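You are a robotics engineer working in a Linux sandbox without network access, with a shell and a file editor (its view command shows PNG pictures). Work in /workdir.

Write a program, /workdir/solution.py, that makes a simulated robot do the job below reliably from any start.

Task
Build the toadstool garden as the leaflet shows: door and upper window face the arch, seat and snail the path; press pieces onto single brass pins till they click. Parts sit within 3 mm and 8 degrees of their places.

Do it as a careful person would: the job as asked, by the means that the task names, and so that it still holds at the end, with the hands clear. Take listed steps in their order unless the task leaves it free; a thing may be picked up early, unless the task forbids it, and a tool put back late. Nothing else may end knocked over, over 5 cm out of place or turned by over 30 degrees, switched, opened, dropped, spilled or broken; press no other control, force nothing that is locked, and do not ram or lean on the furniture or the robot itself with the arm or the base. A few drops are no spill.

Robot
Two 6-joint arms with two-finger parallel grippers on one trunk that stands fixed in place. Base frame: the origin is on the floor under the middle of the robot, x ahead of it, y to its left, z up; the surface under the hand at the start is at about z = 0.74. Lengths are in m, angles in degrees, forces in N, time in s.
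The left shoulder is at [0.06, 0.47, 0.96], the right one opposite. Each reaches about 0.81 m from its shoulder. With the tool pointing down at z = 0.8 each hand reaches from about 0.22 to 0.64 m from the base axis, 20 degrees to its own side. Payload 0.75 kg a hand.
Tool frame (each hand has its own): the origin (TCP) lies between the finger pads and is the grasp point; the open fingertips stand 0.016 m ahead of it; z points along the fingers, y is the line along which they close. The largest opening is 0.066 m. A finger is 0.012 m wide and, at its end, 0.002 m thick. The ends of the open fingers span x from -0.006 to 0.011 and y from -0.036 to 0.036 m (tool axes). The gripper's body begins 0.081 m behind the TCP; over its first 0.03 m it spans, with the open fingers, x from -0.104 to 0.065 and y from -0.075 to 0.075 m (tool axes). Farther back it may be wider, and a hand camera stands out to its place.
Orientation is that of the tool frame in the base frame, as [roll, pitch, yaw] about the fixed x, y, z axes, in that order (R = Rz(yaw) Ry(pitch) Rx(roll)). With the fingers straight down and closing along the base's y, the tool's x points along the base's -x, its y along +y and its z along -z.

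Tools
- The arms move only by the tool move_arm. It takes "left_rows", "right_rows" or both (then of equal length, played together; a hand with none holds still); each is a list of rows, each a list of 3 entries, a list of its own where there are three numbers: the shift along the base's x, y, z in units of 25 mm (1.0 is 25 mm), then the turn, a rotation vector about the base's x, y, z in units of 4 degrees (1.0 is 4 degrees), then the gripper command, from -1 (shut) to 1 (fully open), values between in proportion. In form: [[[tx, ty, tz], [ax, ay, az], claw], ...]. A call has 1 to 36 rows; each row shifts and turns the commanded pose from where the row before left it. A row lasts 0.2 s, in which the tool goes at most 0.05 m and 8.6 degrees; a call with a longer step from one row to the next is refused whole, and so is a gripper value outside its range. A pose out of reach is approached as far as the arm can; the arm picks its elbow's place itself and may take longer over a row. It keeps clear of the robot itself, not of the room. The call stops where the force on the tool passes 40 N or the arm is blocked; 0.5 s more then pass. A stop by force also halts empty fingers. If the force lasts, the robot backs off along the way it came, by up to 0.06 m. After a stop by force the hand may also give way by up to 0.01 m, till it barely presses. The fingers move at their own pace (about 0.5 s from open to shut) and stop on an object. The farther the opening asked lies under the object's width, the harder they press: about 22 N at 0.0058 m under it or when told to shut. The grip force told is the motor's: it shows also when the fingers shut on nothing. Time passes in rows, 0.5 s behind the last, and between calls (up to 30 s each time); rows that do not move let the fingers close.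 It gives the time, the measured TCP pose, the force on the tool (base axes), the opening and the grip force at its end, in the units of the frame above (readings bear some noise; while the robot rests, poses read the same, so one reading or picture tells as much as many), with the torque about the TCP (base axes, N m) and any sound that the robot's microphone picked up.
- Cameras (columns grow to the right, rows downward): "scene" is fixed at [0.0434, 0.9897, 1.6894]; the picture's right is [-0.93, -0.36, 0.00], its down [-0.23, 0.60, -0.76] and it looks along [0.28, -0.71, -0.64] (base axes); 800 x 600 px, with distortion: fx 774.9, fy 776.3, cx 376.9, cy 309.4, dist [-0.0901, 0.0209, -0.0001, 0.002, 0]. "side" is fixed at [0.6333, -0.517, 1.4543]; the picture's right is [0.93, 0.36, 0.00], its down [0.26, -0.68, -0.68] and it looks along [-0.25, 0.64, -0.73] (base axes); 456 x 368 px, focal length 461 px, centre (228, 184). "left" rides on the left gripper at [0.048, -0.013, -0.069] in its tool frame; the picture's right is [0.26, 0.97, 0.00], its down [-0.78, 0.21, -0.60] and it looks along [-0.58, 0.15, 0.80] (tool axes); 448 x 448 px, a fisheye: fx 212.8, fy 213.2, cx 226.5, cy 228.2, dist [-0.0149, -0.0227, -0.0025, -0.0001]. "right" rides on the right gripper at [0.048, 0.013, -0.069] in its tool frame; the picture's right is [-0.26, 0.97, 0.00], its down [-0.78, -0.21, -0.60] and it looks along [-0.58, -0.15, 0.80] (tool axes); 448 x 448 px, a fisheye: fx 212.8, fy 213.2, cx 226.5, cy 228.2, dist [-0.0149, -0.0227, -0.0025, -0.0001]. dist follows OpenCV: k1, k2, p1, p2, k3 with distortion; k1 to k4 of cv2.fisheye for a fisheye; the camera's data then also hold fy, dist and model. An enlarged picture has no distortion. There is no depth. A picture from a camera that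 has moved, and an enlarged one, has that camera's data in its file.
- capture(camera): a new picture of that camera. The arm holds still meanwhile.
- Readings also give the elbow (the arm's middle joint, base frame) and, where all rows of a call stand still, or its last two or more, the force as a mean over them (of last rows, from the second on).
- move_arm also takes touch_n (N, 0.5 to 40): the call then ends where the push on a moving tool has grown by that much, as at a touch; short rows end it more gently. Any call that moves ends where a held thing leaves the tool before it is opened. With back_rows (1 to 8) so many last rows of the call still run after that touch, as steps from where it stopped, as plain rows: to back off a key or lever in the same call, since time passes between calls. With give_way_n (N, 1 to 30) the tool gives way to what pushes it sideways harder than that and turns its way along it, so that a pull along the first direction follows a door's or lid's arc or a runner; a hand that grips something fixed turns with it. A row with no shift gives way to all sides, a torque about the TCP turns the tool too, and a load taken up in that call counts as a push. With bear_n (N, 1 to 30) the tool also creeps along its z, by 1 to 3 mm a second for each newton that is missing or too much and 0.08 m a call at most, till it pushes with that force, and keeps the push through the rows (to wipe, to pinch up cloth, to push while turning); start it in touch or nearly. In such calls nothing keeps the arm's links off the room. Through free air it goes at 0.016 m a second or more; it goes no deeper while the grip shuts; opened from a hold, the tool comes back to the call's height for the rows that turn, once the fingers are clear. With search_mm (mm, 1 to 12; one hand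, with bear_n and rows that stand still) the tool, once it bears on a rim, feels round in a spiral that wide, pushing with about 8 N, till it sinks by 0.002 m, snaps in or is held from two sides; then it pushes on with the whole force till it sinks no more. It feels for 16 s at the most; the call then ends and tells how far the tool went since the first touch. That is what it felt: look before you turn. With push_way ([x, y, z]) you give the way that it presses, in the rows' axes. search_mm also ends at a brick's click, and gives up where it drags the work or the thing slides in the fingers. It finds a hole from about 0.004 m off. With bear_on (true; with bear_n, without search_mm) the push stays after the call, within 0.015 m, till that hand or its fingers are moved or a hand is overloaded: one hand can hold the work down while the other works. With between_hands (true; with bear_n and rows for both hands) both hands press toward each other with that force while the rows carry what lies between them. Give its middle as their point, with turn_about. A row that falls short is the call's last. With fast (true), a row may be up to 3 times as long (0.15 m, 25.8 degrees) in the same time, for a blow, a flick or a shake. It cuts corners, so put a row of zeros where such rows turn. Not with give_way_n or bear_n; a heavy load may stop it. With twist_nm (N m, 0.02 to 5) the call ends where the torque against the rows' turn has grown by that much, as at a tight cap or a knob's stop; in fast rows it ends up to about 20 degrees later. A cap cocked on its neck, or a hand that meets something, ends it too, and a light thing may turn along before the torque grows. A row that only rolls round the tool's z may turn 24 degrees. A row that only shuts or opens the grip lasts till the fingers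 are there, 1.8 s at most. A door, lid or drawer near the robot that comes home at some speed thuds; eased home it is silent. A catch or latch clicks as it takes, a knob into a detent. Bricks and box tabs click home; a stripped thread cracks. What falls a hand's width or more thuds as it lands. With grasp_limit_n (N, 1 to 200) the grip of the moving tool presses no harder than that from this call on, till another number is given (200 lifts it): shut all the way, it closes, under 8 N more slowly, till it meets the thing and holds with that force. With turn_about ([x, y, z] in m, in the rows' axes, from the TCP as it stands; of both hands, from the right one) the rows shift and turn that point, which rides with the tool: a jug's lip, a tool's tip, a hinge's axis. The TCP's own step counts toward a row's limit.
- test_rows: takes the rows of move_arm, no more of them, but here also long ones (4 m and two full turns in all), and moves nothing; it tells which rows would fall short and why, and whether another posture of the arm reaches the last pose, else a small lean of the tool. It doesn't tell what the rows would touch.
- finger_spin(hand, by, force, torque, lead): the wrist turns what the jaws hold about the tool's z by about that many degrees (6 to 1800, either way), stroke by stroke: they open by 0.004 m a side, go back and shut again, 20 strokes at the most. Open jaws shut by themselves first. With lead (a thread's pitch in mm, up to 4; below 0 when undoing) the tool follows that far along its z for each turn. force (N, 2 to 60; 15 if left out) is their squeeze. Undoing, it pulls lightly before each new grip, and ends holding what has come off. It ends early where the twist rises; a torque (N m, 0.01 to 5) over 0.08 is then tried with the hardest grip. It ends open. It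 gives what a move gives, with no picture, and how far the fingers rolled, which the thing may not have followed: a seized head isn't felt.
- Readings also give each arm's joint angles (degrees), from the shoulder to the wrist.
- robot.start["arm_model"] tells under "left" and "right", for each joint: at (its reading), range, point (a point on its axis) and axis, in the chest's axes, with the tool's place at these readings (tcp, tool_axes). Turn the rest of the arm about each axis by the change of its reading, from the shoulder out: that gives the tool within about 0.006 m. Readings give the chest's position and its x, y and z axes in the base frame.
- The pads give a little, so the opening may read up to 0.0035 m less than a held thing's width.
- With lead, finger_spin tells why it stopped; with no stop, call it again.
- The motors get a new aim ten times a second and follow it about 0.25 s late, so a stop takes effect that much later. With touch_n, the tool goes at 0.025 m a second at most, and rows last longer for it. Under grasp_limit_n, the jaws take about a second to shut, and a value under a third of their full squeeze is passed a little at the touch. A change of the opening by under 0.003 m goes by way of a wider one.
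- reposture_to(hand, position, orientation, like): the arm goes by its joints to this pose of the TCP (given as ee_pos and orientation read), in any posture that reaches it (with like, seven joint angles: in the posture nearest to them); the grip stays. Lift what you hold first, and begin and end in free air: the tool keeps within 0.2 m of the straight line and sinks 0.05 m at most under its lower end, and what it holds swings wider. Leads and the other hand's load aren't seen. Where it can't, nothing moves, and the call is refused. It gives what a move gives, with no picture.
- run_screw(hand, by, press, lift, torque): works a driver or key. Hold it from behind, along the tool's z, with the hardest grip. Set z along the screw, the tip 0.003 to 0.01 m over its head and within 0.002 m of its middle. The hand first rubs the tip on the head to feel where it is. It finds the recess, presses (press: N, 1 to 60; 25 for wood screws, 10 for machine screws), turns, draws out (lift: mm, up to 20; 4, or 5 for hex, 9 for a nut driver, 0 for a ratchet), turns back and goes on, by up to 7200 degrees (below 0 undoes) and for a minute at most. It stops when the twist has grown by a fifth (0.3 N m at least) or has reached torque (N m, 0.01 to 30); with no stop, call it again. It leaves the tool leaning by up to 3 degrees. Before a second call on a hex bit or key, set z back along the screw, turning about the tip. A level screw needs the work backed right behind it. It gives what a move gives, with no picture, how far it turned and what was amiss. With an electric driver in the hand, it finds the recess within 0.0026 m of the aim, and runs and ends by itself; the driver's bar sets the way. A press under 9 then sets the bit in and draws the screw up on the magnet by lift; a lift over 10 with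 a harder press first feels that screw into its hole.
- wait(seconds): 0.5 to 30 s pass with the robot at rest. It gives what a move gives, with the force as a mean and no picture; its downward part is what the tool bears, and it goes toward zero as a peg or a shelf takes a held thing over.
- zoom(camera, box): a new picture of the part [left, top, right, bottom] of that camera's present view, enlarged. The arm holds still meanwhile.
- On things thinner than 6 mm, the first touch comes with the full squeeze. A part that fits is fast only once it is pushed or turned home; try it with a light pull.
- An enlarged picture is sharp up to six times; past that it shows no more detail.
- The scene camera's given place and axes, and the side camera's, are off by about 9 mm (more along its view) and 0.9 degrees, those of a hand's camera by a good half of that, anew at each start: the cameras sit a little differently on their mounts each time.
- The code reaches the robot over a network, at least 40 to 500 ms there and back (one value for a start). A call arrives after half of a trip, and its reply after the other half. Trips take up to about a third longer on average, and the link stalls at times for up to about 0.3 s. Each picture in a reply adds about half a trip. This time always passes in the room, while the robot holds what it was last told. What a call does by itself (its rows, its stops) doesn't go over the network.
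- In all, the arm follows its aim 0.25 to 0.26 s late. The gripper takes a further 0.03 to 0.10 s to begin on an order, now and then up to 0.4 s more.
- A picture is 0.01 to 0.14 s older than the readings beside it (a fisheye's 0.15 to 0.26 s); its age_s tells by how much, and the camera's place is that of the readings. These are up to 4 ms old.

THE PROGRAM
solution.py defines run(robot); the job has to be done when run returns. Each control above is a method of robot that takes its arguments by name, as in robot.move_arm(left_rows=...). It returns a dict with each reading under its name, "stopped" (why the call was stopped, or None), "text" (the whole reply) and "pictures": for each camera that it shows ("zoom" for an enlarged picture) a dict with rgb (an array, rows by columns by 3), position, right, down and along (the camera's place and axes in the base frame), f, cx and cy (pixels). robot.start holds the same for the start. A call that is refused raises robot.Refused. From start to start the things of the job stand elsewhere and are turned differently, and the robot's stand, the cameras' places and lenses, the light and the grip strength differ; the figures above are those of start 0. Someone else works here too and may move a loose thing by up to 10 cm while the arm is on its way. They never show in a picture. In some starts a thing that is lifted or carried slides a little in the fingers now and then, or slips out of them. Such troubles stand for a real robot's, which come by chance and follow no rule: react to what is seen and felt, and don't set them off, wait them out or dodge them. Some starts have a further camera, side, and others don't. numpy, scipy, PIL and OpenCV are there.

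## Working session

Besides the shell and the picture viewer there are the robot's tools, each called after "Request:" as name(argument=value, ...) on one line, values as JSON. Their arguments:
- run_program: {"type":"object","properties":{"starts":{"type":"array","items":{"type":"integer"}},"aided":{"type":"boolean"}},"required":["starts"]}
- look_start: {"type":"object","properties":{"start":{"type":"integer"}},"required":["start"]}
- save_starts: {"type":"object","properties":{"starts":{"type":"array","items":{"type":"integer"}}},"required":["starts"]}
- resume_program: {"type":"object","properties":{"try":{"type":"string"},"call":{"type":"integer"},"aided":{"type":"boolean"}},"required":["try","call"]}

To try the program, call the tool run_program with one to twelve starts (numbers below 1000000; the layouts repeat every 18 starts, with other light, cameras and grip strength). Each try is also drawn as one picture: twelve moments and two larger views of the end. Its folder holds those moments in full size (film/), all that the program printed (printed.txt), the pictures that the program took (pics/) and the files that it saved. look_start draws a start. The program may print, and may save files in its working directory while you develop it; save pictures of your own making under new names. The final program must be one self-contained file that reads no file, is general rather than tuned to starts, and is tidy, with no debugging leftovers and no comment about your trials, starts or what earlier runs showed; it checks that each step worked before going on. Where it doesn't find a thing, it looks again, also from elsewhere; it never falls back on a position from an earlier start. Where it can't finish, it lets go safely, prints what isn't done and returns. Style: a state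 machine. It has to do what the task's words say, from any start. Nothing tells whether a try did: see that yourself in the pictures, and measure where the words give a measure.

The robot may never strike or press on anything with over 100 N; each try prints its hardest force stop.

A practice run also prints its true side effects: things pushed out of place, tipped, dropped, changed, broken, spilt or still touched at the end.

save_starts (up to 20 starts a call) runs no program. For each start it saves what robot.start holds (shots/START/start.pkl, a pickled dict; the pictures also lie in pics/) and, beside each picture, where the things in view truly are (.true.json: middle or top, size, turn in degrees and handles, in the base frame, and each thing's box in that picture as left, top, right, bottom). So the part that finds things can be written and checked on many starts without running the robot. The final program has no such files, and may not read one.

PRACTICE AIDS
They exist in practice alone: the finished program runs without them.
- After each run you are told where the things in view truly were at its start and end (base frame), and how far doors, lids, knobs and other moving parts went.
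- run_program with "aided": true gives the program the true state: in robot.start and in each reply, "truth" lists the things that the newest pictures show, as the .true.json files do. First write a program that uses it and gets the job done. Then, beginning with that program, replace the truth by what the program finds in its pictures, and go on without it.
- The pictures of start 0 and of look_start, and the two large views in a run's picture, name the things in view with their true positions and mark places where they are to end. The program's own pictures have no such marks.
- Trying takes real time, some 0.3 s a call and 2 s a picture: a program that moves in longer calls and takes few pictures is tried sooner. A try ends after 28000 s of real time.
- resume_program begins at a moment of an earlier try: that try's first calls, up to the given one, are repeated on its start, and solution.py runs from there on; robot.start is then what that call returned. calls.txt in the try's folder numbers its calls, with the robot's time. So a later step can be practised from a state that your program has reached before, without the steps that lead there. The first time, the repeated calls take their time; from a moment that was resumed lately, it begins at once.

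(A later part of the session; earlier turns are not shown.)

```bash
cd /workdir; grep -n "views\| cal \|  ! " runs/046_start180/log.txt | head -12 | cut -c1-330; for s in 181 183 185 187; do echo == $s; awk '/INJECT drop/{p=1} p' runs/046_start$s/log.txt | grep "INJECT\|TROUBLE\|survey\|ITEM\|  look" | cut -c1-190 | tail -22; done
```

```text
24:104/47   views l1.2/0.06 l0.6/0.13 l1.4/0.57 l2.1/0.21 l14.6/2.89 l0.8/0.10 l2.3/0.15 l1.9/0.05 l0.8/0.07 l0.8/0.21 r0.2/0.14 r0.3/0.08 r0.2/0.02 r0.3/0.04 r0.2/0.03 r0.3/0.11 r0.6/0.05 r0.3/0.05 r0.4/0.02 r0.2/0.05
25:104/47 cal 5.92 20 [485.  109.4 762. ] -89.7
26:104/47 TROUBLE the views of the lawn do not agree
50:211/95   views l1.0/0.06 l0.7/0.07 l1.1/0.50 l1.8/0.20 l14.4/2.79 l0.4/0.11 l1.8/0.26 l1.6/0.07 l0.6/0.10 l1.4/0.12 r0.1/0.12 r0.2/0.06 r0.3/0.07 r0.4/0.07 r0.3/0.05 r0.1/0.02 r0.6/0.11 r0.3/0.02 r0.3/0.09 r0.2/0.05
51:211/95 cal 5.76 20 [484.5 109.5 761.6] -89.66
52:211/95 TROUBLE the views of the lawn do not agree
76:320/143   views l0.5/0.02 l0.1/0.04 l0.4/0.08 l0.1/0.03 l0.2/0.06 l0.2/0.05 l0.4/0.03 l0.2/0.06 l0.3/0.08 l0.2/0.06 r0.3/0.08 r0.1/0.04 r0.1/0.06 r0.2/0.03 r0.3/0.03 r0.2/0.07 r0.4/0.08 r0.1/0.06 r0.4/0.11 r0.3/0.04
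77:320/143 cal 0.61 20 [484.4 110.6 757.7] -89.72
457:833/490    ! None ['heard: snap']
498:879/524    ! None ['heard: snap']
532:917/552    ! None ['heard: snap']
577:958/588    ! None ['heard: snap']
== 181
1292/859   look 0.86 [ 0.7 -1.2  1.  -0.  -0.   1.8]
1328/889 ITEM upper storey (0, 32, 40, 0) from [470.5 255.5] left [ 0.  0. 37.] tilt 20.0 cost 0.63
1333/892   look 0.98 [-0.1 -0.   0.  -0.   0.   0.2]
1374/929 ITEM roof (0, 32, 84, 0) from [597.4 266.9] left [ 0.  0. 45.] tilt 30.0 cost 0.75
1379/932   look 0.88 [-0.3  0.2 -0.5  0.  -0.  -0. ]
1386/939 INJECT drop ('roof', 80) 9 15 72.51
1394/943 TROUBLE injected slip
1466/985 survey 2 [('smal', 310, 175, 2), ('roof', 604, 195, 0)]
1472/986 ITEM roof (0, 32, 84, 0) from [603.6 195.1] left [ 0.  0. 45.] tilt 30.0 cost 0.67
1477/989   look 0.74 [ 0.2  0.1 -0.2  0.  -0.  -0. ]
1514/1024 ITEM small cap (0, 32, 137, 0) from [309.6 175.3] left [0.  0.  8.5] tilt 20.0 cost 1.9
1521/1027   look 0.93 [-0.  -0.5  0.6 -0.   0.   0. ]
1529/1034 INJECT drop ('small cap', 70) 15 22 50.47
1538/1038 TROUBLE injected slip
1613/1080 survey 0 []
1691/1121 survey 0 []
1691/1121 TROUBLE no way was found to fetch the small cap
1765/1162 survey 1 [('smal', 662, -448, 11)]
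1765/1162 ITEM small cap aside [335. -40.] from [ 661.6 -448.5] right [0.  0.  8.5] tilt 20.0 cost 73.94
1776/1165   look 0.19 [-1.4  0.1 -0.   0.  -0.   0. ]
1776/1165 TROUBLE the small cap is not where it was
1854/1207 survey 0 []
== 183
910/717 INJECT drop ('roof', 95) 9 15 84.34
918/721 TROUBLE injected slip
986/764 survey 2 [('smal', 319, 268, -1), ('roof', 553, 204, 0)]
992/765 ITEM roof (0, 32, 84, 0) from [553.4 204.2] left [ 0.  0. 45.] tilt 30.0 cost 0.8
997/768   look 0.91 [ 0.3 -0.5 -0.1  0.  -0.   0. ]
1025/800 ITEM small cap (0, 32, 137, 0) from [319.1 267.9] left [0.  0.  8.5] tilt 30.0 cost 1.87
1032/803   look 0.87 [-0.1 -0.5 -0.3 -0.  -0.   0. ]
1038/810 INJECT drop ('small cap', 45) 17 23 38.86
1047/814 TROUBLE injected slip
1114/856 survey 0 []
1203/897 survey 0 []
1203/897 TROUBLE no way was found to fetch the upper storey
1292/938 survey 0 []
1292/938 TROUBLE no way was found to fetch the upper storey
1385/979 survey 0 []
== 185
904/629 INJECT drop ('lower storey', 80) 14 24 67.62
913/633 TROUBLE injected slip
985/675 survey 4 [('roof', 622, 75, -1), ('uppe', 429, 157, -101), ('smal', 280, -53, 0), ('lowe', 182, -346, 90, 'LYING', 89)]
1016/676 ITEM lower storey aside [355.  75.] from [ 181.9 -345.6] right [ 0.  0. 39.] tilt 58.0 cost 1.69
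1019/678   look 0.47 [  56.     2.1   -2.6    0.     0.1 -178.1]
1019/678 ITEM lower storey aside [ 404.5 -290.2] from [ 237.8 -343.6] right [ 0.  0. 39.] tilt -21.36 cost 3.86
1024/680   look 0.32 [ 4.7 -4.3 -0.2  0.  -0.   0. ]
1024/680 TROUBLE the lower storey is not where it was
1093/721 survey 4 [('roof', 622, 75, -1), ('uppe', 429, 157, -101), ('smal', 280, -53, 0), ('lowe', 200, -212, 46, 'LYING', 92)]
1093/721 TROUBLE no way was found to fetch the seat
1192/762 survey 3 [('roof', 622, 75, -1), ('uppe', 429, 157, -101), ('smal', 280, -53, 0)]
1192/762 TROUBLE no way was found to fetch the seat
1293/803 survey 4 [('roof', 622, 75, -1), ('uppe', 429, 157, -101), ('smal', 280, -53, 0), ('lowe', 182, -346, 90, 'LYING', 89)]
== 187
1060/676 INJECT drop ('lower storey', 125) 15 28 117.29
1070/680 TROUBLE injected slip
1149/722 survey 4 [('roof', 600, 258, -1), ('uppe', 362, 213, 138), ('smal', 598, 132, -1), ('lowe', 173, 416, 87, 'LYING', 92)]
1176/723 ITEM lower storey aside [349.3 143. ] from [172.8 415.7] left [ 0.  0. 39.] tilt -45.96 cost 4419.39
1180/725   look 0.21 [ 1.8 -5.9  0.   0.   0.   0.9]
1180/725 TROUBLE the lower storey is not where it was
1254/766 survey 4 [('roof', 600, 258, -1), ('uppe', 362, 213, 138), ('smal', 598, 132, -1), ('lowe', 202, -277, 90, 'LYING', 93)]
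1254/766 ITEM lower storey aside [ 560. -190.] from [ 202.2 -277.2] right [ 0.  0. 39.] tilt 58.0 cost 3.56
1282/769   look 0.44 [ 60.1  19.4   0.7  -1.9  -0.  179.4]
1282/769 ITEM lower storey aside [ 360. -155.] from [ 262.2 -257.8] right [ 0.  0. 39.] tilt -15.64 cost 46.07
1288/772   look 0.35 [-39.8  33.8   0.5  -0.9   0.4  93.2]
1288/772 TROUBLE the lower storey is not where it was
1367/813 survey 4 [('roof', 600, 258, -1), ('uppe', 362, 213, 138), ('smal', 598, 132, -1), ('lowe', 678, -484, 177, 'LYING', 92)]
1391/814 ITEM lower storey aside [ 355. -215.] from [ 677.6 -484.2] right [ 0.  0. 39.] tilt -46.02 cost 39.04
1398/816   look 0.24 [ 0.  -1.9 -0.  -0.  -0.  -0.2]
1398/816 TROUBLE the lower storey is not where it was
1478/857 survey 4 [('roof', 600, 258, -1), ('uppe', 362, 213, 138), ('smal', 598, 132, -1), ('lowe', 158, 417, 87, 'LYING', 92)]
```

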